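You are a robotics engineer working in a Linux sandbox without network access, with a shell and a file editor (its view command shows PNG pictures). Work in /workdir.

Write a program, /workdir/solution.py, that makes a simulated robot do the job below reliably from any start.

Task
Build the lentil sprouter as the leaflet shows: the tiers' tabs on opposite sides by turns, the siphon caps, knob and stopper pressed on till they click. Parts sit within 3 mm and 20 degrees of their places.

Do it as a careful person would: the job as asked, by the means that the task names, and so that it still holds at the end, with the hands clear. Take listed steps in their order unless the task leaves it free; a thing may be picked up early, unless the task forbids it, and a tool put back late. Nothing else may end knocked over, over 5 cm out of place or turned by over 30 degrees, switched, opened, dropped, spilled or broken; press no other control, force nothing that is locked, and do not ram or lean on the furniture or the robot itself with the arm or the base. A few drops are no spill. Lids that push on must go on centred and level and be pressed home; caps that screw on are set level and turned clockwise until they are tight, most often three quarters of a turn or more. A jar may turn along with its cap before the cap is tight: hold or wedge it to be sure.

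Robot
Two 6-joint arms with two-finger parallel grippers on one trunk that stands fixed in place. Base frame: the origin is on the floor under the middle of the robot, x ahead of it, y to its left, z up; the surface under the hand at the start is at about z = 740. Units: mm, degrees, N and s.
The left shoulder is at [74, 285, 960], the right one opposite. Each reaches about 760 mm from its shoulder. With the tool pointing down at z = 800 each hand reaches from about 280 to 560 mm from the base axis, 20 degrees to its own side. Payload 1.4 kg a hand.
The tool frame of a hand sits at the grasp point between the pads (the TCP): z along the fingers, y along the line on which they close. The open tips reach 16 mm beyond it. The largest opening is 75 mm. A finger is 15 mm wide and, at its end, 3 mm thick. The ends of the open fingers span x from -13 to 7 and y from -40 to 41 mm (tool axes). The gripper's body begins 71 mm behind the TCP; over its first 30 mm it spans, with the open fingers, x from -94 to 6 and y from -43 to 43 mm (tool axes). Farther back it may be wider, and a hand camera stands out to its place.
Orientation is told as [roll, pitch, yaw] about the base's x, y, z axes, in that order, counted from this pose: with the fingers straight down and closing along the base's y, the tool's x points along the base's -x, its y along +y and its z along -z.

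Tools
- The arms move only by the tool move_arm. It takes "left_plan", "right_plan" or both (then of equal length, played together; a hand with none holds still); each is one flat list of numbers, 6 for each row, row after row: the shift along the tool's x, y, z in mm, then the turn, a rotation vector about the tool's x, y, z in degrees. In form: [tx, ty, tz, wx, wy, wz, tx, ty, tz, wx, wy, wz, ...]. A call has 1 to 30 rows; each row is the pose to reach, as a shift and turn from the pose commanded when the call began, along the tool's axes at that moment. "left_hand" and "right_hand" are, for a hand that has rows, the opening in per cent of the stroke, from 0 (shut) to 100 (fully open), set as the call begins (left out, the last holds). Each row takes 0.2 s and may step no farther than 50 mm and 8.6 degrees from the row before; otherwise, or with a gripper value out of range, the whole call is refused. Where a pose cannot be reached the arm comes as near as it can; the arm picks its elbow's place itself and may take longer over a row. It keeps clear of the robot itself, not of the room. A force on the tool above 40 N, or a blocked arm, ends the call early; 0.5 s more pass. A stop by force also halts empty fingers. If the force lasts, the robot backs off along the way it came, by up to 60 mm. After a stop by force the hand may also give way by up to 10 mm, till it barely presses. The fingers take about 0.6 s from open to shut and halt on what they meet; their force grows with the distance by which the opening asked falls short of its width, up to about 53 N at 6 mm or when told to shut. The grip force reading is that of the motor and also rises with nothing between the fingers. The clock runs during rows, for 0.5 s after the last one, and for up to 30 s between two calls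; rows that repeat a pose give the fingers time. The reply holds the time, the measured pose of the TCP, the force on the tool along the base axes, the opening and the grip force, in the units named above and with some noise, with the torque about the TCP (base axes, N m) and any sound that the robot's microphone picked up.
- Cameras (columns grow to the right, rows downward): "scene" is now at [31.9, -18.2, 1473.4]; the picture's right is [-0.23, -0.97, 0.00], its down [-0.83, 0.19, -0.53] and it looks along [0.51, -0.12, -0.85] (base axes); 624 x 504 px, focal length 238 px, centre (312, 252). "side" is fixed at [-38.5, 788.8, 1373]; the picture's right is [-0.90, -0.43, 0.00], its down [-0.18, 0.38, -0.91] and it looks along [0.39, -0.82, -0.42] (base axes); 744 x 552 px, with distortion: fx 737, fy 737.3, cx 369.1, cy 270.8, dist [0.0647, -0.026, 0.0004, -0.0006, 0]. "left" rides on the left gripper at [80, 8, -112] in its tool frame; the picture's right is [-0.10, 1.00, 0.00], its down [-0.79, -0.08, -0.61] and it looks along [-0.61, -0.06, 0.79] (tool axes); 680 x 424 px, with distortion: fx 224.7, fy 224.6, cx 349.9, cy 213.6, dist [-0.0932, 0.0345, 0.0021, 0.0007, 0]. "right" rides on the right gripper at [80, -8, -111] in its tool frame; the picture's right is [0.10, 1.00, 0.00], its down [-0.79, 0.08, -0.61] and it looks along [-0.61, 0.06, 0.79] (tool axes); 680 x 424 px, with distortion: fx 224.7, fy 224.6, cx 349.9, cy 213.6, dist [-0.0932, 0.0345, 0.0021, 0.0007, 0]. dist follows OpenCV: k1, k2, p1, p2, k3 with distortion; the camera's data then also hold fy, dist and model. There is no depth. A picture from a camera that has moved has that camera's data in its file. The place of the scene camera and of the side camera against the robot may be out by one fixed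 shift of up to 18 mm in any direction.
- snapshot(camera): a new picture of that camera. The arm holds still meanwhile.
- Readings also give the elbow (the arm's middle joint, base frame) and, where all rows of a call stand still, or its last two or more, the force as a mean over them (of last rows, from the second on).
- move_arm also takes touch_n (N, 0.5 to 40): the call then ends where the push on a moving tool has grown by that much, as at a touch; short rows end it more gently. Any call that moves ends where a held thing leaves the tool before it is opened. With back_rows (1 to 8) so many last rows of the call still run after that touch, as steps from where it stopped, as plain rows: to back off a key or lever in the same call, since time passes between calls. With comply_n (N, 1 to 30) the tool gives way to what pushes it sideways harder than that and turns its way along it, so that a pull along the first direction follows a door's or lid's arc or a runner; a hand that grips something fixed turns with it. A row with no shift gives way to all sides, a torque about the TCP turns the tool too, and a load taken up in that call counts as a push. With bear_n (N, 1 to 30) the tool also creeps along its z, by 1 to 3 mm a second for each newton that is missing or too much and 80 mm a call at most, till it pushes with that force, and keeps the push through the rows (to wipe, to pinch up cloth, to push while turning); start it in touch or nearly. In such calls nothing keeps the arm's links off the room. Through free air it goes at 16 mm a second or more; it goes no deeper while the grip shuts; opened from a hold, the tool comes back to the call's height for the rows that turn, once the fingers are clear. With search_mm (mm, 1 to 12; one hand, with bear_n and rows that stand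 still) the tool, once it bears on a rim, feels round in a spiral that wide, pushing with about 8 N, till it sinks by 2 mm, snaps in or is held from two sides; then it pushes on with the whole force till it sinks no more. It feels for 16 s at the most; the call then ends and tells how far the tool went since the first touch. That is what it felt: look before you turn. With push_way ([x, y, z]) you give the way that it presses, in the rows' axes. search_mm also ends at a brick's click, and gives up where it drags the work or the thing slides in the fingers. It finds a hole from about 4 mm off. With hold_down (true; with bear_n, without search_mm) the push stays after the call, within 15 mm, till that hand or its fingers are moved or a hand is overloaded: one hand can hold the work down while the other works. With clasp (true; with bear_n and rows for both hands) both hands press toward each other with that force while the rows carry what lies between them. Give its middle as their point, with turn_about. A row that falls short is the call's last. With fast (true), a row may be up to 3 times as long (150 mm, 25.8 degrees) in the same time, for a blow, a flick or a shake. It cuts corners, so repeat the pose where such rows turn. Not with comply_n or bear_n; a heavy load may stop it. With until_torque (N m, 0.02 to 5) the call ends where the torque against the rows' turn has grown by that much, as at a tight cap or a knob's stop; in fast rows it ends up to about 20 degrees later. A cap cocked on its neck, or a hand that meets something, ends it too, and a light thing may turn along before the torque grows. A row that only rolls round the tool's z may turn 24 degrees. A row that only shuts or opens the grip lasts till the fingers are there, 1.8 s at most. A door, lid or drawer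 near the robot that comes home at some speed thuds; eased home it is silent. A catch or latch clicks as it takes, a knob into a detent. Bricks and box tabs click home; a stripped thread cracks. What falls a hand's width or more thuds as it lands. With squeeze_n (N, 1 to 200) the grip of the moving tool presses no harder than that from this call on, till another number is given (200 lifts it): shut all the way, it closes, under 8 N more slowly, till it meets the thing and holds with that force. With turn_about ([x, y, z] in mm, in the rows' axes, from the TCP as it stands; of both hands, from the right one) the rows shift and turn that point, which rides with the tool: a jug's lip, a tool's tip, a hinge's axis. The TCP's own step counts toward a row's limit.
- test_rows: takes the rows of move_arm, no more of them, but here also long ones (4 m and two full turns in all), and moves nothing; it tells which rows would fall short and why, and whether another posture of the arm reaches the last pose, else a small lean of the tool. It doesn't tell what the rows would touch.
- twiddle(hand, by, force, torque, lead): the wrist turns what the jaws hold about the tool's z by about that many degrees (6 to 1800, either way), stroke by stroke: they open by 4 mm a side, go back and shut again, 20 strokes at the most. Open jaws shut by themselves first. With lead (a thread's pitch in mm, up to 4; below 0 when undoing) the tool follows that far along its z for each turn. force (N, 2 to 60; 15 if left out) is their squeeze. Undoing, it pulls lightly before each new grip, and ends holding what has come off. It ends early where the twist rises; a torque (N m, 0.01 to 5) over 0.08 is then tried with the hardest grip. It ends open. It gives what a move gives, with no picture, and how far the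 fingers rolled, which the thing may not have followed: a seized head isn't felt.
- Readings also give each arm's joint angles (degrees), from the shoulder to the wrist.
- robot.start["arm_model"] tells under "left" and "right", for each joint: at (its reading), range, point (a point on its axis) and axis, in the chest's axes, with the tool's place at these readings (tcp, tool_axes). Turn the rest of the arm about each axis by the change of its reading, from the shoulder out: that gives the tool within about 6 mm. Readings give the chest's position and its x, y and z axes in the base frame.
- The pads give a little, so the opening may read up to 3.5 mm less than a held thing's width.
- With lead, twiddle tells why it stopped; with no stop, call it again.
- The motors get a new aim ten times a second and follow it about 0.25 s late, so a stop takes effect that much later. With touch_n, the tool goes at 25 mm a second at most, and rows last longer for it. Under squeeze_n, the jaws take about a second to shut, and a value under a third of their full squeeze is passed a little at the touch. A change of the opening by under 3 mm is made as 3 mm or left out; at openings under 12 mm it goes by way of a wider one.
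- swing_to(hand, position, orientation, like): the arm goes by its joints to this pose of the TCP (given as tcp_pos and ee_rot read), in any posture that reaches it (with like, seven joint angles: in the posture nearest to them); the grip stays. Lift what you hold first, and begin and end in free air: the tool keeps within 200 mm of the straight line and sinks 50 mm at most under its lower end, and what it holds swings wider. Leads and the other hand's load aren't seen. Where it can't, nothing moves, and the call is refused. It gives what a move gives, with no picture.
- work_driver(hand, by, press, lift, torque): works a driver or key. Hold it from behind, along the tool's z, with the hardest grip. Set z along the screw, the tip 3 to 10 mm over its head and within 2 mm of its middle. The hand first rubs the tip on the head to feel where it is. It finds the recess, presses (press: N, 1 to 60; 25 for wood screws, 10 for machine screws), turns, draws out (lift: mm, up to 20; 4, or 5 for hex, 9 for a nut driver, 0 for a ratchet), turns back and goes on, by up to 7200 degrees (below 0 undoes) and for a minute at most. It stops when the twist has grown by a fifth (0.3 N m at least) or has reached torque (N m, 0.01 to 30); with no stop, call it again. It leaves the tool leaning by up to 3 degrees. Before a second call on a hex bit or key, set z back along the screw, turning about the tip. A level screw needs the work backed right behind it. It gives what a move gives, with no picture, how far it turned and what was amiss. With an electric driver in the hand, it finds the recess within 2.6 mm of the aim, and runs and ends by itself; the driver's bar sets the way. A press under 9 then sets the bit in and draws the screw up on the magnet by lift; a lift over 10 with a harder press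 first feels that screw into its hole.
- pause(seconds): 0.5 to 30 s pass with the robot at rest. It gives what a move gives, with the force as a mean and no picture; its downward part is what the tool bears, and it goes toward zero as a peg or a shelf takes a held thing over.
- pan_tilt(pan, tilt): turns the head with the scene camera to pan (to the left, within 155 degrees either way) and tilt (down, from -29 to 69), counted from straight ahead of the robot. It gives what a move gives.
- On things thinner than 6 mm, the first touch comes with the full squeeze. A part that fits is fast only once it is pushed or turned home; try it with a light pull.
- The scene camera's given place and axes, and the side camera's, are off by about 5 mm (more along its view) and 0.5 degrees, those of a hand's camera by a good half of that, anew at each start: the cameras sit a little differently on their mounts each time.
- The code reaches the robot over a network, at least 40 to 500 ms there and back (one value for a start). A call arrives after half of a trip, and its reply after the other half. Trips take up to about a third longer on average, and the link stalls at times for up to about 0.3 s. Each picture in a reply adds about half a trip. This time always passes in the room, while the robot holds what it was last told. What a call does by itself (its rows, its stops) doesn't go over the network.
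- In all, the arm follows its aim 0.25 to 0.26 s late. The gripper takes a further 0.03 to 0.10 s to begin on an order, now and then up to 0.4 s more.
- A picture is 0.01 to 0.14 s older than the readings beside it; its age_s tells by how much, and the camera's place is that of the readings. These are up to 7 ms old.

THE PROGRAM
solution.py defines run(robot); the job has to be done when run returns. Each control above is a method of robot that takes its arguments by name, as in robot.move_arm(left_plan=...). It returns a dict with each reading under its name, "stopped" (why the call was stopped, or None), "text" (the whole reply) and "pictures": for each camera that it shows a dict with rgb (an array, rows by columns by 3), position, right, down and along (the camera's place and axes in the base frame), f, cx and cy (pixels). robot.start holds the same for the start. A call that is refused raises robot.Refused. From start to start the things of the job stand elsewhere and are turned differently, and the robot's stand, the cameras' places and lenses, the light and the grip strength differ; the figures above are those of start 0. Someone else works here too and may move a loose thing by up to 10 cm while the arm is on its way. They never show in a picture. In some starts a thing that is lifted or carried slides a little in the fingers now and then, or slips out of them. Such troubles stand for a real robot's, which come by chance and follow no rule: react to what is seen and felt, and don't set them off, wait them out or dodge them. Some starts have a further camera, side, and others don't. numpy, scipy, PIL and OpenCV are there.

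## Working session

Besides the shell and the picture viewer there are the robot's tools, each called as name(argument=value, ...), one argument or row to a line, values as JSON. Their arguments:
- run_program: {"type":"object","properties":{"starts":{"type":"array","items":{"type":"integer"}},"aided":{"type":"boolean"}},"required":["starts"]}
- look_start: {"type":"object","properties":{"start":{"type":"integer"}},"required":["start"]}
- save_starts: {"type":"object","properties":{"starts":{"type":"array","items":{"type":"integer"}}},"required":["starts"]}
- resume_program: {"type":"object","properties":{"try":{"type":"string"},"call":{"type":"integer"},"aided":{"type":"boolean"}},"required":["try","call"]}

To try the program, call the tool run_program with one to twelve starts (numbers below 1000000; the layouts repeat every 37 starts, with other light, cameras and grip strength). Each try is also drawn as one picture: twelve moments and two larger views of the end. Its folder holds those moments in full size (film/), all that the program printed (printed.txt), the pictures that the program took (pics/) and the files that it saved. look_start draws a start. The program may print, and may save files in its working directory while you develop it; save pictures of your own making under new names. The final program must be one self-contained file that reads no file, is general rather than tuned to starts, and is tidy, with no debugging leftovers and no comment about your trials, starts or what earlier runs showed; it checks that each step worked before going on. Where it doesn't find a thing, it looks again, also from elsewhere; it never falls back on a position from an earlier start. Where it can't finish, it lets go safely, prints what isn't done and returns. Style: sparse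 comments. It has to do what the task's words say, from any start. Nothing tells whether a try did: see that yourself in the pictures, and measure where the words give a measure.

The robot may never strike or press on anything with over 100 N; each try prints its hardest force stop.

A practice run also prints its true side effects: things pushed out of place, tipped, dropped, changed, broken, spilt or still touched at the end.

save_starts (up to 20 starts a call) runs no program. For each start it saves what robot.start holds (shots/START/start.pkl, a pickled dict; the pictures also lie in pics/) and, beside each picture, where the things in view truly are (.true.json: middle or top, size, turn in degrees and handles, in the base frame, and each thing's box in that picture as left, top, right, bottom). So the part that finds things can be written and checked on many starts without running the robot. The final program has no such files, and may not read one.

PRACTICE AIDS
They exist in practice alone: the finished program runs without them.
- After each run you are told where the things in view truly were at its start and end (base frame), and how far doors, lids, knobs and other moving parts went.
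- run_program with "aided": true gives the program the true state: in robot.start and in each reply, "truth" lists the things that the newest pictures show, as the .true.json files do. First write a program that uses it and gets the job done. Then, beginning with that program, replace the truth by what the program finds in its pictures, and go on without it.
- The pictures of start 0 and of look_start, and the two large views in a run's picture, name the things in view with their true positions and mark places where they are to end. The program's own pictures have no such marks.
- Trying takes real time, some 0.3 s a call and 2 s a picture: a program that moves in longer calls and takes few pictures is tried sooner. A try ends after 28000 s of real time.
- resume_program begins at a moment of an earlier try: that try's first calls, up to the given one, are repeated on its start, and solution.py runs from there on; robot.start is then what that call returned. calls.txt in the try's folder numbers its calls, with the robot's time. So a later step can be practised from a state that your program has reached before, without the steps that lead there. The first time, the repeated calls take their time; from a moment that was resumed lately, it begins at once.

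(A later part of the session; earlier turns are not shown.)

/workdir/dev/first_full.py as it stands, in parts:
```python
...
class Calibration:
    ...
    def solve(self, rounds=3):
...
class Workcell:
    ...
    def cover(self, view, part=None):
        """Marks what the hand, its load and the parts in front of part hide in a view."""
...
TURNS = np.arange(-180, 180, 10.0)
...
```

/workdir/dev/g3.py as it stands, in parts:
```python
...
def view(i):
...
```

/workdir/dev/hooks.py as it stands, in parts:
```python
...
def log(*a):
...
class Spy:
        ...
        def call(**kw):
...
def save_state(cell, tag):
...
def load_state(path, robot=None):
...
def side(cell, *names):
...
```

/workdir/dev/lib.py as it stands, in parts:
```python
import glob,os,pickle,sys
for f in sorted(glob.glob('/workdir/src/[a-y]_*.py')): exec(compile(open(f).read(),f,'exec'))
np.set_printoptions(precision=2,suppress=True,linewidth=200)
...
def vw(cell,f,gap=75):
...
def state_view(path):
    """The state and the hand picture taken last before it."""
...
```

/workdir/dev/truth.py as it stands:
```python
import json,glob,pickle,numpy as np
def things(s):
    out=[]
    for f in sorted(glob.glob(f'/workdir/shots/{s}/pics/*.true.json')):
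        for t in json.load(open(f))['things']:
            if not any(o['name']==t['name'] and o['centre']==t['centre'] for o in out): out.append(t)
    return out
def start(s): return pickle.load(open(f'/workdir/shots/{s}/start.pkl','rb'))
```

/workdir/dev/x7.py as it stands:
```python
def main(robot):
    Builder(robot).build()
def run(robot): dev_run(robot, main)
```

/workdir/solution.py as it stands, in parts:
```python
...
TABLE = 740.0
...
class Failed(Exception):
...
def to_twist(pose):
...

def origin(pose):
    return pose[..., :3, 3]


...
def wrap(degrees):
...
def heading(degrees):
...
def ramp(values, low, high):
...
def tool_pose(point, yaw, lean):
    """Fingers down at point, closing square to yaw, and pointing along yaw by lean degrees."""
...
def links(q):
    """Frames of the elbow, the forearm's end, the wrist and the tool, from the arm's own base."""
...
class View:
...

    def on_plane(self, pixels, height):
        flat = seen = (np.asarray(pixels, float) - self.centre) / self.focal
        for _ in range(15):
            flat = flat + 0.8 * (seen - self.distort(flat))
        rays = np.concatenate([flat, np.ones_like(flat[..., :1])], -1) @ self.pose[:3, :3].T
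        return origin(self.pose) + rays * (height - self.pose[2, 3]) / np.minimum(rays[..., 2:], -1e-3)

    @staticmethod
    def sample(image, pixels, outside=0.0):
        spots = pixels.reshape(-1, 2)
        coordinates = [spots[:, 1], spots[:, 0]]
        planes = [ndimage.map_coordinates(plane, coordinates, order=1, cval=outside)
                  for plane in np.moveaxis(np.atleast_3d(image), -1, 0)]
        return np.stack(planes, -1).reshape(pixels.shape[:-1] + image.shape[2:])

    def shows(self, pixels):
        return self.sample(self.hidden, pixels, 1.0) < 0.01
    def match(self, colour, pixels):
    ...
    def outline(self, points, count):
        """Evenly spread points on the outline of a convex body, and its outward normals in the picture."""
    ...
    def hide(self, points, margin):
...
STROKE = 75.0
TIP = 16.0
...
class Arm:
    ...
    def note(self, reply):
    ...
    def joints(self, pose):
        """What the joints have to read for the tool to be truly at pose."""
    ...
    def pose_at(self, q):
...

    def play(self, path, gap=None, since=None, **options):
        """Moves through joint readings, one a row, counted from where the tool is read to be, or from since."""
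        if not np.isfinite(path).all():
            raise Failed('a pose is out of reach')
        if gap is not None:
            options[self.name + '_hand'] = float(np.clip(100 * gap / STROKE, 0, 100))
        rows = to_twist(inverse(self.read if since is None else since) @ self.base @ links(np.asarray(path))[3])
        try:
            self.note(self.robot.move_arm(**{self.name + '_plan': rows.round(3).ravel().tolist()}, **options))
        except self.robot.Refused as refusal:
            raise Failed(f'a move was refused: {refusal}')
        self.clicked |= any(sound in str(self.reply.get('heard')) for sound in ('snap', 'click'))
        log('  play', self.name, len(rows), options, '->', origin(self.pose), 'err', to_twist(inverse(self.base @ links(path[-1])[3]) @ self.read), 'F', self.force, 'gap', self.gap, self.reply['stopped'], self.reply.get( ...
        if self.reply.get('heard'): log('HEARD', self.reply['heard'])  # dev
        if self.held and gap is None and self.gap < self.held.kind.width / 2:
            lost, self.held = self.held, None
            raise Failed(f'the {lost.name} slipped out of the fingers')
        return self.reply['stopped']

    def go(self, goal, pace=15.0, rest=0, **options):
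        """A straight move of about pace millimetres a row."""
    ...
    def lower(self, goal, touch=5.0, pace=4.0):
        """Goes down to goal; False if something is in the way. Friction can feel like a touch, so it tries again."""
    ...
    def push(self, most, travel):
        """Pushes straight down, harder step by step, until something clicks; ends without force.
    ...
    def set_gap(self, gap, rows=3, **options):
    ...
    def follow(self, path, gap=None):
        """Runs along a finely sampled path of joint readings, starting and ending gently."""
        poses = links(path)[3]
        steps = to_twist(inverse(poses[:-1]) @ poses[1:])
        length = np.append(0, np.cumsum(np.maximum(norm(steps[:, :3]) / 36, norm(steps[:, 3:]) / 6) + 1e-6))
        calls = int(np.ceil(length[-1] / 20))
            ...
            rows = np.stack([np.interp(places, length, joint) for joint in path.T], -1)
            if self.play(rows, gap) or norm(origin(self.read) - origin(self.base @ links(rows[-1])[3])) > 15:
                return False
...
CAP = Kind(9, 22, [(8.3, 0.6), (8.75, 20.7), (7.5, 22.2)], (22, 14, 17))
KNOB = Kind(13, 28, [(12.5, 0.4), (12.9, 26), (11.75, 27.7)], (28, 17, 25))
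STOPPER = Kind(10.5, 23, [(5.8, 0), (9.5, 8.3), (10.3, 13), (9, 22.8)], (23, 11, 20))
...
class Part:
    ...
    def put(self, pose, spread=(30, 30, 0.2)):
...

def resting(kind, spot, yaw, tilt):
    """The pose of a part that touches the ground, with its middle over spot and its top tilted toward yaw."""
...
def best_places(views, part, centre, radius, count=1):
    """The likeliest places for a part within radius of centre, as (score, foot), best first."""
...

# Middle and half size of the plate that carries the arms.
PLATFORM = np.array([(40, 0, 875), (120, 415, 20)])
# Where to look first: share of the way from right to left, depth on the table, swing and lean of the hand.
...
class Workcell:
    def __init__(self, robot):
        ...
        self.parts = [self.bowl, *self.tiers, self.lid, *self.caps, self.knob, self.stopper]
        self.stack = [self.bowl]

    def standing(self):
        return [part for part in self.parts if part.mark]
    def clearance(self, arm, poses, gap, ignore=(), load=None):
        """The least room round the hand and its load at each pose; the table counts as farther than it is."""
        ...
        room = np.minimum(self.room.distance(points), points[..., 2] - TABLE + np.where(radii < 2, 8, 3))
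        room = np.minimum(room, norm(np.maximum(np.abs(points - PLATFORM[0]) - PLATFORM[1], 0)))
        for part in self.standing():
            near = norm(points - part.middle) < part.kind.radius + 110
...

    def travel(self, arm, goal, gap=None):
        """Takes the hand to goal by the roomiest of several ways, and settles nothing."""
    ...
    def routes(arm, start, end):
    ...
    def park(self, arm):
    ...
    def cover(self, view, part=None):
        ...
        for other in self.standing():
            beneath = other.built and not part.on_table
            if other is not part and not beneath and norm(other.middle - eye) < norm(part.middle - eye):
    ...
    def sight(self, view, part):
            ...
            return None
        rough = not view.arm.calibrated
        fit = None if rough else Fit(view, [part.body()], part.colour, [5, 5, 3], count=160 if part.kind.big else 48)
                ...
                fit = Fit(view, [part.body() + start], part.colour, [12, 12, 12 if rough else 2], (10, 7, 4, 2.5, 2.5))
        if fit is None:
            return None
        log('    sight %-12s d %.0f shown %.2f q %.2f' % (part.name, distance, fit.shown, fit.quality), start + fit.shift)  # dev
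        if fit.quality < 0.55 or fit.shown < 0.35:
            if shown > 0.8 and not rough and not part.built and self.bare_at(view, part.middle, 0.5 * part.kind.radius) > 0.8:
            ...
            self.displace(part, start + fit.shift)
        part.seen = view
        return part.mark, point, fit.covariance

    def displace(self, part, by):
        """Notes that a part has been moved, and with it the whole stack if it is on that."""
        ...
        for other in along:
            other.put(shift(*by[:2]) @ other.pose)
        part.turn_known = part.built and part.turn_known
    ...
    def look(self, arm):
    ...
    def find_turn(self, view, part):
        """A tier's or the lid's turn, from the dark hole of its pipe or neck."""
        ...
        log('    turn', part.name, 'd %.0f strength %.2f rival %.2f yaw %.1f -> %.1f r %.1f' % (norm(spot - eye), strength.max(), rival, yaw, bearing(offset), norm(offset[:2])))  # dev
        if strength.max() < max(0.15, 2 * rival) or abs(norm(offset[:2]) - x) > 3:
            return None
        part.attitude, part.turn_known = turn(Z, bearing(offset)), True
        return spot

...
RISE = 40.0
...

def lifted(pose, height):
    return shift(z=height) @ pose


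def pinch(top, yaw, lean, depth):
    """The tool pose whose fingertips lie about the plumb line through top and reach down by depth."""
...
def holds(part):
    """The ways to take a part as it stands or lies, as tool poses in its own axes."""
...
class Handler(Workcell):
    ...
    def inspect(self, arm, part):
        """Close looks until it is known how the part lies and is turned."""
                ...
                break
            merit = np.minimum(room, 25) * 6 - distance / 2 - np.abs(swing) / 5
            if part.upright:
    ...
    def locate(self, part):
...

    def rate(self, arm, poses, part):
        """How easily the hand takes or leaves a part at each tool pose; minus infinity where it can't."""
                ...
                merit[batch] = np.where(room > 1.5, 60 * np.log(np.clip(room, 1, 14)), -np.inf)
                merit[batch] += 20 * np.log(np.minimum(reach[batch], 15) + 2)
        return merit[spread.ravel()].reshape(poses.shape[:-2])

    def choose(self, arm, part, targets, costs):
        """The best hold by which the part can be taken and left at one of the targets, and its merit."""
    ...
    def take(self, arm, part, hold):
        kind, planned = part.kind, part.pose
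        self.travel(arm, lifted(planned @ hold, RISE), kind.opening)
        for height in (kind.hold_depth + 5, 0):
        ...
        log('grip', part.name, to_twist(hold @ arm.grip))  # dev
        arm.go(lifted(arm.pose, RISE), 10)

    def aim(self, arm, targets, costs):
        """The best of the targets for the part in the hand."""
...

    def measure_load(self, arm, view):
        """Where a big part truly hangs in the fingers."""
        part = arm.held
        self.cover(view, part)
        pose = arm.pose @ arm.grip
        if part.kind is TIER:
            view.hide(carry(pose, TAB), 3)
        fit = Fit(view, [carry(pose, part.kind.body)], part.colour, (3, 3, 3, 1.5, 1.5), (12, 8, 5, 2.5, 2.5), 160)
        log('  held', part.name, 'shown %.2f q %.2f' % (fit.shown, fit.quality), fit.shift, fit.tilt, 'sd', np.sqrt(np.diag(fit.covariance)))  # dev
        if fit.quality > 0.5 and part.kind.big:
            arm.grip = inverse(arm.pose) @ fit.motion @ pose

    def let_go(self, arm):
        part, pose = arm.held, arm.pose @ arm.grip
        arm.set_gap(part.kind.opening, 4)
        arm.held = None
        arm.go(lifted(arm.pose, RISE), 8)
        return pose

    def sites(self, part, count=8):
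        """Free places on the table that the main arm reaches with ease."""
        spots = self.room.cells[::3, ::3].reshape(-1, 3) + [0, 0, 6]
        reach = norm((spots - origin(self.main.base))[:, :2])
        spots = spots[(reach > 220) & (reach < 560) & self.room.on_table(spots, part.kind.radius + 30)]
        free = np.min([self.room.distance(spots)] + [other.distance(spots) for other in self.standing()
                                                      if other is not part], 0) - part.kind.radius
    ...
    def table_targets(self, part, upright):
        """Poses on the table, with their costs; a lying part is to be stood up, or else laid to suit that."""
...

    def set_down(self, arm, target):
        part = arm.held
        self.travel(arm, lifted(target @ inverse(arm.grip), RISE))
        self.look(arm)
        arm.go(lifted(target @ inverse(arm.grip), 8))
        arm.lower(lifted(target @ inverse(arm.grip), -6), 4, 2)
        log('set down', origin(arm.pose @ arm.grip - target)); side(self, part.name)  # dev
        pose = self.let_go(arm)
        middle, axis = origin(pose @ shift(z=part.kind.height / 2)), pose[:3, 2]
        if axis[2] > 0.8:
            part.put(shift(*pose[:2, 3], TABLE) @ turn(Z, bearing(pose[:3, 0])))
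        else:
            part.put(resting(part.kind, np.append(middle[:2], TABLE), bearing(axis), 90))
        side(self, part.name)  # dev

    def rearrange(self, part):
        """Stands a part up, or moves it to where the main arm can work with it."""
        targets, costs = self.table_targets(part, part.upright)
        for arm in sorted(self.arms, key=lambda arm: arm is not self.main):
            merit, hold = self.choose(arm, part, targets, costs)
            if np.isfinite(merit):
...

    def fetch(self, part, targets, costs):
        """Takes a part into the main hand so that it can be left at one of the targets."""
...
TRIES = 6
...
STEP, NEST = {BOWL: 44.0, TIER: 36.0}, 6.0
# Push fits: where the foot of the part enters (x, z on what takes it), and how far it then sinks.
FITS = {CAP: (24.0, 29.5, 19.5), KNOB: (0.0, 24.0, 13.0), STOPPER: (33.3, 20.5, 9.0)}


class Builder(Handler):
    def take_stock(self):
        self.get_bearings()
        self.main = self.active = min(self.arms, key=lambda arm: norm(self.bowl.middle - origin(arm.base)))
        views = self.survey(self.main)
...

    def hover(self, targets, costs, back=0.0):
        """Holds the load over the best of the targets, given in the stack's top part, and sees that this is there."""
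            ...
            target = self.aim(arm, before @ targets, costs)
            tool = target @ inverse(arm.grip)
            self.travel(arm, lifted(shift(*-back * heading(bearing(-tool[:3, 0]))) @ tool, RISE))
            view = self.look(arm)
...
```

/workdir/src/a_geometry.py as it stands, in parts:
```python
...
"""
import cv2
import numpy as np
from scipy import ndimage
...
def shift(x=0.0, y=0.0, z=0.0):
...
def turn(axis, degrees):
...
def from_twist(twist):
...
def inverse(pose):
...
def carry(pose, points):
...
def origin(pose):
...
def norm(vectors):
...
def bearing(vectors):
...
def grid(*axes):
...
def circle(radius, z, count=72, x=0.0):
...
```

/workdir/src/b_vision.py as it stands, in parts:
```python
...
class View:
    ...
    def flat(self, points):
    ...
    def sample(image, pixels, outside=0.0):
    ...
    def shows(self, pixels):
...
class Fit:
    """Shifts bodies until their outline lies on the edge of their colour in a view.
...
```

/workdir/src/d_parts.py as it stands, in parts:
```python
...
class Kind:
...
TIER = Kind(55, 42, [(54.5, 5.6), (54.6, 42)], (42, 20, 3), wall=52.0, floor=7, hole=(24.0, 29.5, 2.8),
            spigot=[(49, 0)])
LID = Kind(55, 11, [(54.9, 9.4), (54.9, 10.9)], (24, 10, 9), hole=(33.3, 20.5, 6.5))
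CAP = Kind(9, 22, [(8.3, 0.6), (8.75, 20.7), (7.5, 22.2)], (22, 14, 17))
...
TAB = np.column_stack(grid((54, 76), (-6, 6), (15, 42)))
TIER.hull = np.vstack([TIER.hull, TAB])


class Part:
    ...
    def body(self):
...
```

```bash
cd /workdir
python - <<'E'
import re
def sub(f,a,b,n=1):
    p='/workdir/src/'+f; s=open(p).read(); assert s.count(a)>=1,(f,a); s=s.replace(a,b) if n==0 else s.replace(a,b,n); open(p,'w').write(s)
sub('a_geometry.py','''import cv2
import numpy''','''from functools import partial

import cv2
import numpy''')
open('/workdir/src/b_vision.py','a').write('''

class SpotFit:
    """Like Fit, for a flat pattern of small dark spots, which may also have turned by a few degrees."""

    def __init__(self, view, pose, spots, spread):
        light = cv2.GaussianBlur(view.rgb.mean(-1), (0, 0), 0.6)
        dark = 1 - light / (cv2.morphologyEx(light, cv2.MORPH_CLOSE, np.ones((11, 11))) + 1e-3)
        prior = np.diag(np.concatenate([spread, (0.3, 0.3, 5)[len(spread) - 3:]]) ** -2.0)
        pivot = shift(*origin(pose))

        def motion(change):
            return pivot @ from_twist(change) @ inverse(pivot)

        def pixels(change):
            return view.pixels(carry(motion(change) @ pose, spots))

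        span = np.arange(-8, 8.1, 1.0)
        trials = np.column_stack(grid(span, span, [0], [0], [0], np.arange(-9, 9.1, 1.5)))
        at = pixels(trials)
        blurred = np.minimum(cv2.GaussianBlur(dark, (0, 0), 1.2), 0.3)
        change = trials[np.argmax((view.sample(blurred, at) * view.shows(at)).sum(1))]
        size = 1.0 + 1.6 * view.focal[0] / norm(origin(pose - view.pose))
        window = np.column_stack(grid(*[np.linspace(-1.6, 1.6, 11)] * 2)) * size
        for scale in (2.0, 1.0, 0.5, 0.5):
            at = pixels(change)
            values = view.sample(dark, at[:, None] + window)
            mass = np.maximum(values - 0.3 * values.max(1, keepdims=True), 0) * (norm(window) <= 1.6 * size) + 1e-9
            offset = mass @ window / mass.sum(1, keepdims=True)
            shown = view.shows(at[:, None] + window).all(1)
            found = shown & (values.max(1) > 0.12)
            weight = np.repeat(found / (1 + (norm(offset) / scale) ** 2), 2) / 0.25 ** 2
            slope = (pixels(change + 0.01 * np.eye(6)) - at).reshape(6, -1).T / 0.01
            step = np.linalg.solve(slope.T * weight @ slope + prior, slope.T * weight @ offset.ravel() - prior @ change)
            change = change + step
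        self.motion, self.shift, self.tilt = motion(change), change[:3], change[3:5]
        self.shown = shown.mean()
        self.quality = (found & (norm(offset) < 0.6)).sum() / max(shown.sum(), 7)
        prior[:3, :3] = np.eye(3) / 100 ** 2
        self.covariance = np.linalg.inv(slope.T * weight @ slope + prior)[:3, :3]
        self.free_shift = self.shift + self.covariance @ (self.shift / np.square(spread[:3]))
        self.debug = at, offset, found  # dev
''')
sub('d_parts.py',"LID = Kind(55, 11, [(54.9, 9.4), (54.9, 10.9)], (24, 10, 9), hole=(33.3, 20.5, 6.5))","LID = Kind(55, 11, [(54.9, 7.0), (54.9, 10.0)], (24, 10, 9), floor=10, hole=(35.0, 20.5, 6.5))")
sub('d_parts.py',"TIER.hull = np.vstack([TIER.hull, TAB])","TIER.hull = np.vstack([TIER.hull, TAB])\nVENTS = circle(40.0, LID.floor, 18)[3:16]")
E
cd dev; cat > t2.py <<'E'
exec(open('lib.py').read())
np.set_printoptions(precision=2,suppress=True,linewidth=200)
for s in ('022_start10/state_302_over_lid','022_start10/state_422_over_lid','022_start10/state_448_over_knob','022_start10/state_511_over_stopper'):
    c,arm,v=state_view(s); c.lid.kind=LID
    pose=c.lid.pose if c.lid.mark else shift(*origin(arm.pose@arm.grip)-[0,0,3.5*('302' in s)])@turn(Z,bearing((arm.pose@arm.grip)[:3,0]))
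    c.cover(v,c.lid)
    f=SpotFit(v,pose,VENTS,(3,3,3,2,2)); p=f.motion@pose
    print(s,'q %.2f shown %.2f'%(f.quality,f.shown),f.shift,f.tilt,'yaw %.1f'%bearing(p[:3,0]),origin(p),np.sqrt(np.diag(f.covariance)),'rms %.2f'%np.sqrt((f.debug[1][f.debug[2]]**2).mean()))
    g=Fit(v,[carry(p,LID.body)],'white',(3,3,3),count=160); print('   outline',g.free_shift,g.quality)
c=load_state(glob.glob('../runs/022_start10/state_290*')[0]); arm=c.main; print(c.lid.pose[:3,3],c.lid.yaw,c.lid.turn_known)
for f in sorted(glob.glob('../runs/022_start10/pics/*_right.png'))[:75]:
    v=vw(c,f); d=norm(c.lid.middle-origin(v.pose))
    if d>420 or norm(v.flat(c.lid.middle))>1.2: continue
    c.cover(v,c.lid); a=SpotFit(v,c.lid.pose,VENTS,(5,5,3)); g=Fit(v,[c.lid.body()],'white',(5,5,3),count=160)
    if g.shown>.5: print(f[-13:-10],'d %.0f q %.2f %.2f'%(d,a.quality,g.quality),a.free_shift,g.free_shift,np.sqrt(np.diag(a.covariance)),np.sqrt(np.diag(g.covariance)),'%.1f'%bearing(a.motion[:3,0]))
E
python t2.py
```

```text
022_start10/state_302_over_lid q 1.00 shown 0.69 [ 0.11 -0.7   1.02] [-0.37 -0.18] yaw -89.7 [ 515.08 -194.74  934.77] [0.26 0.1  0.3 ] rms 0.08
   outline [-0.49 -0.13 -0.37] 0.5147058823529411
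022_start10/state_422_over_lid q 1.00 shown 0.69 [ 0.15 -0.26  0.6 ] [ 0.03 -0.06] yaw -88.4 [ 511.44 -192.57  935.27] [0.29 0.12 0.34] rms 0.04
   outline [-0.32  0.02 -0.68] 0.5661764705882353
022_start10/state_448_over_knob q 1.00 shown 0.62 [0.18 0.22 1.09] [-0.23 -0.33] yaw -88.2 [ 513.14 -191.66  893.59] [0.21 0.33 0.44] rms 0.04
   outline [-0.02 -0.22  0.34] 0.7575757575757576
022_start10/state_511_over_stopper q 0.92 shown 1.00 [ 0.51 -0.64  1.04] [-0.01  0.13] yaw -88.3 [ 513.17 -193.34  893.52] [0.26 0.1  0.34] rms 0.26
   outline [-0.26  0.2   0.69] 0.7333333333333333
[ 324.96 -391.1   739.75] -157.28522080592484 True
000 d 373 q 1.00 1.00 [-1.05 -1.57 -1.37] [-1.42 -1.41 -0.13] [0.64 0.31 1.34] [0.93 0.55 2.02] 4.3
006 d 289 q 1.00 1.00 [-1.91 -0.49  1.37] [-1.88 -0.26  2.62] [0.09 0.11 0.59] [0.23 0.27 1.11] 4.7
011 d 357 q 1.00 1.00 [-2.21 -0.42  1.  ] [-2.14 -0.76  1.05] [0.09 0.6  0.76] [0.23 0.92 1.16] 4.5
037 d 375 q 0.71 0.91 [-0.15 -0.19  0.05] [ 0.17 -0.39  1.07] [1.51 2.85 2.27] [1.77 3.22 2.63] 4.4
056 d 313 q 0.57 0.80 [-0.8  -1.13  0.51] [-0.35 -0.1   1.68] [0.23 2.48 1.43] [0.35 2.97 1.73] 4.1
059 d 302 q 0.43 0.62 [-1.   -1.35 -0.1 ] [-0.06  9.71  4.89] [0.67 4.64 2.29] [0.42 3.48 1.77] 4.4
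061 d 295 q 0.43 0.53 [-0.87 -2.99 -0.82] [ 0.63 11.01  4.76] [0.69 4.72 2.  ] [0.46 4.02 1.77] 3.9
217 d 412 q 1.00 0.95 [ 0.37 -1.3  -0.12] [-0.28 -3.06 -0.78] [0.35 0.92 0.71] [0.77 1.62 1.32] 4.2
316 d 402 q 1.00 1.00 [ 0.81 -1.96 -0.37] [ 0.5  -3.03 -0.53] [0.27 0.67 0.63] [0.65 1.25 1.26] 4.0
332 d 202 q 1.00 1.00 [-2.15 -1.04  2.06] [-1.97 -1.05  2.68] [0.09 0.07 0.29] [0.21 0.16 0.54] 4.4
335 d 186 q 0.92 0.95 [-0.53 -1.46  0.64] [-0.43 -1.66  0.88] [0.1  0.21 0.31] [0.17 0.29 0.52] 4.3
337 d 167 q 0.92 0.92 [-0.45  0.38  0.48] [-0.29  0.04  0.61] [0.1  0.2  0.25] [0.16 0.26 0.42] 4.5
339 d 156 q 0.91 0.75 [-0.2   0.31  0.4 ] [-0.09  0.21  0.51] [0.09 0.2  0.22] [0.15 0.26 0.37] 4.5
```

```bash
cd /workdir; cat > dev/ed.py <<'E'
def sub(f,a,b,n=1):
    import glob
    p=glob.glob('/workdir/src/'+f+'*')[0]; s=open(p).read(); assert s.count(a)>=1,(f,a); assert n==0 or s.count(a)==1,('many',f,a); open(p,'w').write(s.replace(a,b))
def between(f,a,b,new):
    """Replaces from the start of a up to (not including) b."""
    import glob
    p=glob.glob('/workdir/src/'+f+'*')[0]; s=open(p).read(); i=s.index(a); j=s.index(b,i+1) if b else len(s); open(p,'w').write(s[:i]+new+s[j:])
E
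cd dev; python - <<'E'
from ed import *
between('c','    def play(','    def go(','''    def rows(self, path, since=None):
        """The plan that leads through joint readings, counted from where the tool is read to be, or from since."""
        if not np.isfinite(path).all():
            raise Failed('a pose is out of reach')
        rows = to_twist(inverse(self.read if since is None else since) @ self.base @ links(np.asarray(path))[3])
        return {self.name + '_plan': rows.round(3).ravel().tolist()}

    def admits(self, path):
        """Whether the robot lets the arm go this way, clear of its own body."""
        try:
            text = self.robot.test_rows(**self.rows(path))['text']
        except self.robot.Refused:
            return False
        if 'fall short' in text: log('NOT ADMITTED', text[:300])  # dev
        return 'fall short' not in text

    def play(self, path, gap=None, since=None, **options):
        """Moves through joint readings, one a row; tells why it was stopped, if it was."""
        if gap is not None:
            options[self.name + '_hand'] = float(np.clip(100 * gap / STROKE, 0, 100))
        try:
            self.note(self.robot.move_arm(**self.rows(path, since), **options))
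        except self.robot.Refused as refusal:
            raise Failed(f'a move was refused: {refusal}')
        self.clicked |= any(sound in str(self.reply.get('heard')) for sound in ('snap', 'click'))
        log('  play', self.name, len(path), options, '->', origin(self.pose), 'err', to_twist(inverse(self.base @ links(path[-1])[3]) @ self.read), 'F', self.force, 'gap', self.gap, self.reply['stopped'], self.reply.get('heard'), [l for l in self.reply['text'].split('\\n') if not l.startswith(('time_s', 'left_', 'right_', 'chest', 'head', 'truth', 'heard', 'stopped'))])  # dev
        if self.reply.get('heard'): log('HEARD', self.reply['heard'])  # dev
        if self.reply['stopped'] and 'touch_n' not in options: log('STOPPED', self.reply['stopped'])  # dev
        if self.held and gap is None and self.gap < self.held.kind.width / 2:
            lost, self.held = self.held, None
            raise Failed(f'the {lost.name} slipped out of the fingers')
        if 'out of reach' in self.reply['text'] and self.miss(path[-1]) > 8:
            raise Failed('the arm cannot get there')
        return self.reply['stopped']

    def miss(self, q):
        """How far the tool is from where these joint readings would have it, in millimetres at arm's length."""
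        twist = to_twist(inverse(self.base @ links(q)[3]) @ self.read)
        return max(norm(twist[:3]), 3 * norm(twist[3:]))

''')
sub('c',"if self.play(rows, gap) or norm(origin(self.read) - origin(self.base @ links(rows[-1])[3])) > 15:","if self.play(rows, gap) or self.miss(rows[-1]) > 18:")
sub('d','''def resting(kind''','''def fit_part(view, part, pose, spread, reaches=(6, 4, 2.5, 2.5)):
    """The lid is measured by its vents where enough of them show; all else by its outline."""
    if part.kind is LID and part.turn_known:
        fit = SpotFit(view, pose, VENTS, spread)
        if fit.quality > 0.8:
            return fit
    shape = part.kind.body if pose[2, 3] < TABLE + 20 or not part.mark else part.kind.nested_body
    return Fit(view, [carry(pose, shape)], part.colour, spread, reaches, 160 if part.kind.big else 48)


def resting(kind''')
sub('f','''# Middle and half size of the plate that carries the arms.
PLATFORM = np.array([(40, 0, 875), (120, 415, 20)])''','''# Middles and half sizes of the plate that carries the arms and of the arms' own feet.
BODY = np.array([((40, 0, 875), (132, 435, 20)), ((60, 300, 920), (60, 60, 40)), ((60, -300, 920), (60, 60, 40))])''')
sub('f','''        room = np.minimum(room, norm(np.maximum(np.abs(points - PLATFORM[0]) - PLATFORM[1], 0)))
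''','''        for middle, half in BODY:
            room = np.minimum(room, norm(np.maximum(np.abs(points - middle) - half, 0)))
''')
between('f','    def travel(','    @staticmethod\n    def routes','''    def travel(self, arm, goal, gap=None, then=None):
        """Takes the hand to goal by the roomiest of several ways, if it can go on from there to then."""
        arm.wobble = np.eye(4)
        self.last_goal = goal if then is None else then
        load = carry(arm.grip, arm.held.kind.hull) if arm.held else None
        for _ in range(3):
            start, end = arm.q, arm.joints(goal)
            onward = [] if then is None else [arm.joints(then)]
            if not np.isfinite([start, end, *onward]).all():
                raise Failed('a pose is out of reach')
            options = []
            for route in self.routes(arm, start, end):
                path = np.vstack([np.linspace(a, b, 16, endpoint=False) for a, b in zip(route, route[1:])] + [end])
                if not np.isfinite(path).all():
                    continue
                poses = arm.pose_at(path)
                room = self.clearance(arm, poses, max(arm.gap, gap or 0), load=load)
                length = np.append(0, np.cumsum(norm(np.diff(origin(poses), axis=0)) + np.abs(np.diff(path, axis=0)).max(1)))
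                wanted = np.minimum(np.minimum(room[0] + length / 3, room[-1] + (length[-1] - length) / 3), 25)
                lack, squeeze = max((wanted - room).max(), 0), min(room[0], room[-1], 4) - room.min()
                if squeeze < 4:
                    options.append((length[-1] + 40 * lack + 1000 * (squeeze > 1), path))
                if lack < 3 and len(options) > 3:
                    break
            options.sort(key=lambda option: option[0])
            path = next((path for _, path in options[:5] if arm.admits(np.vstack([path[4::4], *onward]))), None)
            if path is None:
                raise Failed('there is no free way for the hand')
            log('travel', arm.name, origin(goal), end, 'cost %.0f' % options[0][0], len(path))  # dev
            if arm.follow(path, gap):
                return
            self.rise(arm, 20)
        raise Failed('the arm is held up on its way')

    @staticmethod
    def rise(arm, height):
        """Straight up, or as far as the arm's reach allows."""
        for goal in lifted(arm.pose, height * np.array([1, 0.6, 0.3])):
            if arm.room(goal) > -6:
                return arm.go(goal, 8)

''')
sub('f','''        self.stack = [self.bowl]
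''','''        self.stack = [self.bowl]
        self.last_goal, self.bad_goals = None, []
''')
sub('f',"beneath = other.built and not part.on_table","beneath = other.built and other.ground < part.ground")
between('f',"        rough = not view.arm.calibrated","        if fit is None:",'''        rough, good = not view.arm.calibrated, 0.55 if part.kind.big else 0.72
        fit = None if rough else fit_part(view, part, part.pose, (5, 5, 3))
        start = np.zeros(3)
        if (rough or fit.quality < good) and (part.on_table or part.kind.big):
            others = [other.middle for other in self.standing() if other.colour == part.colour and other is not part
                      and other.on_table == part.on_table]
            foot = part.spot
            places = [place for score, place in best_places([view], part, foot, 70 if rough else 130, 4)
                      if score > 0.55 and all(norm((place - other)[:2]) > part.kind.radius + 4 for other in others)]
            if places:
                start = places[0] - foot
                fit = fit_part(view, part, shift(*start) @ part.pose, (12, 12, 12 if rough else 2), (10, 7, 4, 2.5, 2.5))
''')
sub('f',"if fit.quality < 0.55 or fit.shown < 0.35:","if fit.quality < good or fit.shown < 0.35:")
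sub('f','''        part.seen = view
        return part.mark''','''        if isinstance(fit, SpotFit):
            part.attitude = turn(Z, bearing((fit.motion @ part.attitude)[:3, 0]))
        part.seen = view
        return part.mark''')
sub('f','''    def displace(self, part, by):''','''    def displace(self, part, by, spread=30):''')
sub('f','''            other.put(shift(*by[:2]) @ other.pose)''','''            other.put(shift(*by[:2]) @ other.pose, (spread, spread, 0.4))''')
sub('f','''        if strength.max() < max(0.15, 2 * rival) or abs(norm(offset[:2]) - x) > 3:
            return None
        part.attitude, part.turn_known = turn(Z, bearing(offset)), True
        return spot''','''        if strength.max() < max(0.15, 2 * rival) or abs(norm(offset[:2]) - x) > radius:
            return None
        part.attitude, part.turn_known = turn(Z, bearing(offset)), True
        if part.kind is LID:
            fit = SpotFit(view, part.pose, VENTS, (3, 3, 2))
            if fit.quality > 0.7:
                part.attitude = turn(Z, bearing((fit.motion @ part.attitude)[:3, 0]))
        return spot''')
# lifted moves to geometry
sub('g','''def lifted(pose, height):
    return shift(z=height) @ pose


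''','')
sub('a','''def origin(pose):''','''def lifted(pose, height):
    return shift(z=height) @ pose


def origin(pose):''')
sub('g','''                merit[batch] += 20 * np.log(np.minimum(reach[batch], 15) + 2)
''','''                merit[batch] += 20 * np.log(np.minimum(reach[batch], 15) + 2)
        merit -= self.bad_luck(unique)
''')
sub('g','''    def rate(self, arm''','''    def bad_luck(self, poses):
        """A cost for poses like those at which something went wrong."""
        cost = np.zeros(len(poses))
        for goal in self.bad_goals:
            near = norm(origin(poses - goal)) < 40
            cost += 60 * near * (np.trace(poses[:, :3, :3] @ goal[:3, :3].T, axis1=1, axis2=2) > 1 + 2 * np.cos(0.4))
        return cost

    def rate(self, arm''')
sub('g',"merit = np.minimum(room, 25) * 6 - distance / 2 - np.abs(swing) / 5","merit = np.minimum(room, 25) * 6 - distance / 2 - np.abs(swing) / 5 - self.bad_luck(poses)")
sub('g',"self.travel(arm, lifted(planned @ hold, RISE), kind.opening)","self.travel(arm, lifted(planned @ hold, RISE), kind.opening, then=planned @ hold)")
sub('g',"        arm.go(lifted(arm.pose, RISE), 10)\n","        self.rise(arm, RISE)\n")
between('g','    def measure_load','    def sites','''    def measure_load(self, arm, view):
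        """Where the part truly hangs in the fingers."""
        part = arm.held
        self.cover(view, part)
        pose = arm.pose @ arm.grip
        if part.kind is TIER:
            view.hide(carry(pose, TAB), 3)
        if part.kind.big:
            fit = fit_part(view, part, pose, (3, 3, 5, 1.5, 1.5), (12, 8, 5, 2.5, 2.5))
        else:
            # Only the ends are of use: the flanks lie against the fingers or mirror what is below.
            across = arm.pose[:3, 1]
            fit = Fit(view, [carry(pose, part.kind.body)], part.colour, (0.5, 0.5, 5), (10, 6, 3, 2.5), 80,
                      usable=lambda points: np.abs((points - origin(pose)) @ across) < 0.55 * part.kind.radius)
        log('  held', part.name, type(fit).__name__, 'shown %.2f q %.2f' % (fit.shown, fit.quality), fit.shift, fit.tilt)  # dev
        if fit.quality > (0.5 if part.kind.big else 0.7):
            arm.grip = inverse(arm.pose) @ fit.motion @ pose

    def let_go(self, arm):
        part, pose = arm.held, arm.pose @ arm.grip
        arm.set_gap(part.kind.opening, 4)
        arm.held = None
        return pose

''')
between('g','    def set_down','    def rearrange','''    def set_down(self, arm, target):
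        part = arm.held
        self.travel(arm, lifted(target @ inverse(arm.grip), RISE), then=target @ inverse(arm.grip))
        self.measure_load(arm, self.look(arm))
        tool = shift(*origin(target - target @ inverse(arm.grip) @ arm.grip)) @ target @ inverse(arm.grip)
        arm.go(lifted(tool, 22))
        arm.lower(lifted(tool, -12), 4, 2)
        log('set down', origin(arm.pose @ arm.grip - target)); side(self, part.name)  # dev
        if arm.pose[2, 3] > tool[2, 3] + 12:
            raise Failed(f'something is in the way under the {part.name}')
        pose = self.let_go(arm)
        middle, axis = origin(pose @ shift(z=part.kind.height / 2)), pose[:3, 2]
        if axis[2] > 0.8:
            part.put(shift(*pose[:2, 3], TABLE) @ turn(Z, bearing(pose[:3, 0])))
        else:
            part.put(resting(part.kind, np.append(middle[:2], TABLE), bearing(axis), 90))
        self.rise(arm, RISE)
        side(self, part.name)  # dev

''')
sub('g',"        tool = shift(*origin(target - target @ inverse(arm.grip) @ arm.grip)) @ target @ inverse(arm.grip)\n","        tool = target @ inverse(arm.grip)\n")
between('g','    def fetch',None,'''    def fetch(self, part, base, seats, costs):
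        """Takes a part into the main hand so that it can be left at one of the seats, given from the base's foot."""
        for _ in range(4):
            self.locate(part)
            if part.upright:
                merit, hold = self.choose(self.main, part, shift(*base.mark.point) @ seats, costs)
                if np.isfinite(merit):
                    return self.take(self.main, part, hold)
            self.rearrange(part)
        raise Failed(f'the {part.name} cannot be brought to its place')
''')
sub('h',"FITS = {CAP: (24.0, 29.5, 19.5), KNOB: (0.0, 24.0, 13.0), STOPPER: (33.3, 20.5, 9.0)}","FITS = {CAP: (24.0, 29.5, 19.5), KNOB: (0.0, 24.0, 14.0), STOPPER: (35.0, 20.5, 9.0)}")
sub('h','''class Builder(Handler):
''','''class Builder(Handler):
    done = 0

''')
between('h','    def hover',None,'''    def hover(self, seats, costs, back=0.0):
        """Holds the load over the best of the seats on the stack's top part, and sees that this is still there."""
        arm, top = self.main, self.stack[-1]
        for _ in range(3):
            before = shift(*top.mark.point)
            seat = self.aim(arm, before @ seats, costs)
            tool = seat @ inverse(arm.grip)
            above = lifted(shift(*back * heading(bearing(tool[:3, 0]))) @ tool, RISE)
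            self.travel(arm, above, then=tool)
            view = self.look(arm)
            if top.seen is not view:
                if not self.inspect(arm, top):
                    raise Failed(f'the {top.name} is not in sight')
                if norm(top.mark.point - origin(before)) < 3:
                    self.travel(arm, above, then=tool)
                    view = self.look(arm)
            if norm(top.mark.point - origin(before)) < 8:
                self.measure_load(arm, view)
                return shift(*top.mark.point) @ inverse(before) @ seat, view
        raise Failed('the stack does not stay in its place')

    def find_way_in(self, entry, sink, play):
        """Pokes about entry, always where the opening is likeliest to be, until the held part sinks in."""
        arm = self.main
        offsets = np.column_stack(grid(np.arange(-7, 7.1, 0.5), np.arange(-7, 7.1, 0.5), [0]))
        chance = np.exp(-norm(offsets) / 1.2)
        covers = norm(offsets[:, None] - offsets) < play
        for _ in range(12):
            goal = shift(*offsets[np.argmax(covers @ chance)]) @ entry @ inverse(arm.grip)
            for height in (13, 8, 4):
                if height < arm.pose[2, 3] - goal[2, 3] + 4:
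                    arm.go(lifted(goal, height), 6)
            arm.lower(lifted(goal, -sink - 3), 4, 2)
            reached = origin(arm.pose @ arm.grip - entry)
            if -4 < reached[2] < -0.8 and not arm.held.kind.big:
                arm.lower(lifted(arm.pose, -sink - 3), 10, 2)
                reached = origin(arm.pose @ arm.grip - entry)
            log('poke', offsets[np.argmax(covers @ chance)], reached)  # dev
            if reached[2] < (-3.5 if arm.held.kind.big else -4.5) or arm.clicked:
                return
            chance *= 1 - 0.85 * (norm((offsets - reached)[:, :2]) < play)
            arm.go(lifted(arm.pose, max(9 - reached[2], 5)))
        raise Failed(f'the {arm.held.name} does not go in')

    def stack_on(self, part):
        arm, beneath = self.main, self.stack[-1]
        yaw = self.room.depth - 90 if beneath is self.bowl else beneath.yaw + (0 if part is self.lid else 180)
        seats = shift(z=STEP[beneath.kind]) @ turn(Z, yaw + TURNS)
        costs = np.where(TURNS == 0, 0, 100 + np.abs(TURNS))
        for _ in range(4):
            self.fetch(part, beneath, seats, costs)
            seat, _ = self.hover(seats, costs)
            save_state(self, 'over_' + part.name.split()[0])  # dev
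            arm.clicked = False
            self.find_way_in(lifted(seat, NEST), NEST, 2.0)
            self.let_go(arm)
            part.put(seat, (5, 5, 0.5))
            self.rise(arm, RISE)
            if not self.inspect(arm, part):
                raise Failed(f'the {part.name} is not on the stack')
            self.cover(part.seen, part)
            fit = fit_part(part.seen, part, part.pose, (3, 3, 3, 3, 3))
            miss = origin(fit.motion @ part.pose - shift(*beneath.mark.point) @ seats[0])
            log('nested', miss, 'tilt', fit.tilt, 'q %.2f' % fit.quality, 'yaw %.1f of %.1f' % (part.yaw, wrap(yaw))); side(self, part.name, beneath.name)  # dev
            if norm(fit.tilt) < 2 and norm(miss) < 4.5 and abs(wrap(part.yaw - yaw)) < 7:
                part.built = True
                self.stack.append(part)
                return
        raise Failed(f'the {part.name} does not sit right')

    def press_on(self, part):
        arm, base = self.main, self.stack[-1]
        x, z, sink = FITS[part.kind]
        seats = base.attitude @ shift(x, 0, z - sink) @ turn(Z, TURNS)
        self.fetch(part, base, seats, 0 * TURNS)
        seat, view = self.hover(seats, 0 * TURNS, 8)
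        hole = self.find_turn(view, base) if part.kind is CAP else None
        entry = lifted(seat, sink)
        log('entry', None if hole is None else hole - origin(base.pose @ shift(x, 0, z)))  # dev
        entry[:3, 3] = origin(base.pose @ shift(x, 0, z)) if hole is None else hole
        self.entry = entry; save_state(self, 'over_' + part.name.split()[-1])  # dev
        arm.clicked = False
        self.find_way_in(entry, sink, 1.5)
        if not arm.clicked:
            arm.push(30, sink)
        log('pushed', arm.clicked, origin(arm.pose @ arm.grip - entry))  # dev
        tool = arm.pose
        self.let_go(arm)
        part.put(lifted(entry, -sink))
        self.rise(arm, RISE)
        if not arm.clicked:
            self.press_top(part, tool)
        side(self, part.name, base.name)  # dev
        self.displace(base, np.zeros(2), 2)
        view = self.look(arm)
        share = view.match(part.colour, view.pixels(part.middle + circle(4, 3, 12))).mean()
        log('in place %.2f' % share)  # dev
        if not arm.clicked or share < 0.4:
            raise Failed(f'the {part.name} is not clicked on')
        part.built = True

    def press_top(self, part, like):
        """Presses a part home with the shut fingertips, the hand turned about as in like."""
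        arm, top = self.main, origin(part.pose @ shift(z=part.kind.height))
        yaw, lean = grid(bearing(-like[:3, 0]) + np.arange(-60, 61, 15), np.arange(0, 51, 5))
        poses = tool_pose(top, yaw, lean) @ shift(-1 + 5.5 * ramp(lean, 0, 5), 0, -TIP)
        merit = self.rate(arm, poses, part) - lean
        goal = poses[np.argmax(merit)]
        self.travel(arm, lifted(goal, 30), 0, then=goal)
        self.look(arm)
        arm.go(lifted(goal, 20))
        arm.lower(lifted(goal, -3), 4, 2)
        arm.push(36, 16)
        log('pressed top', arm.clicked, origin(arm.pose - goal))  # dev
        arm.go(lifted(arm.pose, RISE), 8, gap=part.kind.opening)

    def add_cap(self):
        loose = [cap for cap in self.caps if not cap.built]
        self.press_on(min(loose, key=lambda cap: (not cap.mark, bool(cap.mark) and not cap.upright)))

    def free_hand(self):
        """Backs off from what the hand was doing, and puts down what it holds."""
        arm = self.active
        if self.clearance(arm, arm.pose, arm.gap) < 25:
            self.rise(arm, RISE)
        if arm.held:
            upright = (arm.pose @ arm.grip)[2, 2] > 0.9
            self.set_down(arm, self.aim(arm, *self.table_targets(arm.held, upright)))

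    def withdraw(self):
        self.free_hand()
        self.park(self.active)

    def persist(self, step):
        """Tries a step until it works; False if it doesn't."""
        for attempt in range(TRIES):
            try:
                if attempt:
                    self.free_hand()
                step()
                return True
            except (Failed, ValueError, cv2.error) as trouble:
                print(f'Trouble: {trouble}.')
                log('TROUBLE', trouble, '' if isinstance(trouble, Failed) else traceback.format_exc()); side(self, *[p.name for p in self.parts if not p.mark], 'xx')  # dev
                if self.last_goal is not None:
                    self.bad_goals.append(self.last_goal)
        return False

    def steps(self):
        yield 'finding the parts', self.take_stock
        yield 'placing the bowl', self.place_bowl
        for tier in self.tiers:
            yield f'stacking the {tier.name}', partial(self.stack_on, tier)
            yield f'pressing a cap into the {tier.name}', self.add_cap
        yield 'putting the lid on', partial(self.stack_on, self.lid)
        for part in self.knob, self.stopper:
            yield f'pressing the {part.name} on', partial(self.press_on, part)

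    def build(self):
        names, steps = zip(*self.steps())
        while self.done < len(steps) and self.persist(steps[self.done]):
            log('DONE', names[self.done])  # dev
            self.done += 1
            save_state(self, 'done%d' % self.done)  # dev
        if not self.persist(self.withdraw):
            print('The hand could not be drawn back.')
        print('Not done: ' + ', '.join(names[self.done:]) + '.' if self.done < len(steps) else 'The sprouter is built.')
''')
E
cat > mk.py <<'E'
# mk.py main.py | final : builds ../solution.py
import glob,sys,re
src=''.join(open(f).read() for f in sorted(glob.glob('/workdir/src/[a-y]_*.py')))
if sys.argv[1]=='final':
    src=''.join(l for l in src.splitlines(True) if not l.rstrip().endswith('# dev'))+'\n\ndef run(robot):\n    Builder(robot).build()\n'
else:
    src+=open('/workdir/dev/hooks.py').read()+open(sys.argv[1]).read()
compile(src,'solution.py','exec')
open('/workdir/solution.py','w').write(src)
E
python mk.py final; python mk.py x7.py; python - <<'E'
import json,glob
import truth
# which starts have a side camera
print([s for s in range(40) if glob.glob('/workdir/shots/%d/pics/*side.png'%s)])
E
```

```text
[0, 1, 2, 3, 4, 5, 6, 7, 8, 9, 10, 11, 12, 13, 14, 15, 16, 17, 18, 19, 20, 21, 22, 23, 24, 25, 26, 27, 28, 29, 30, 31, 32, 33, 34, 35, 36, 37, 38, 39]
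```

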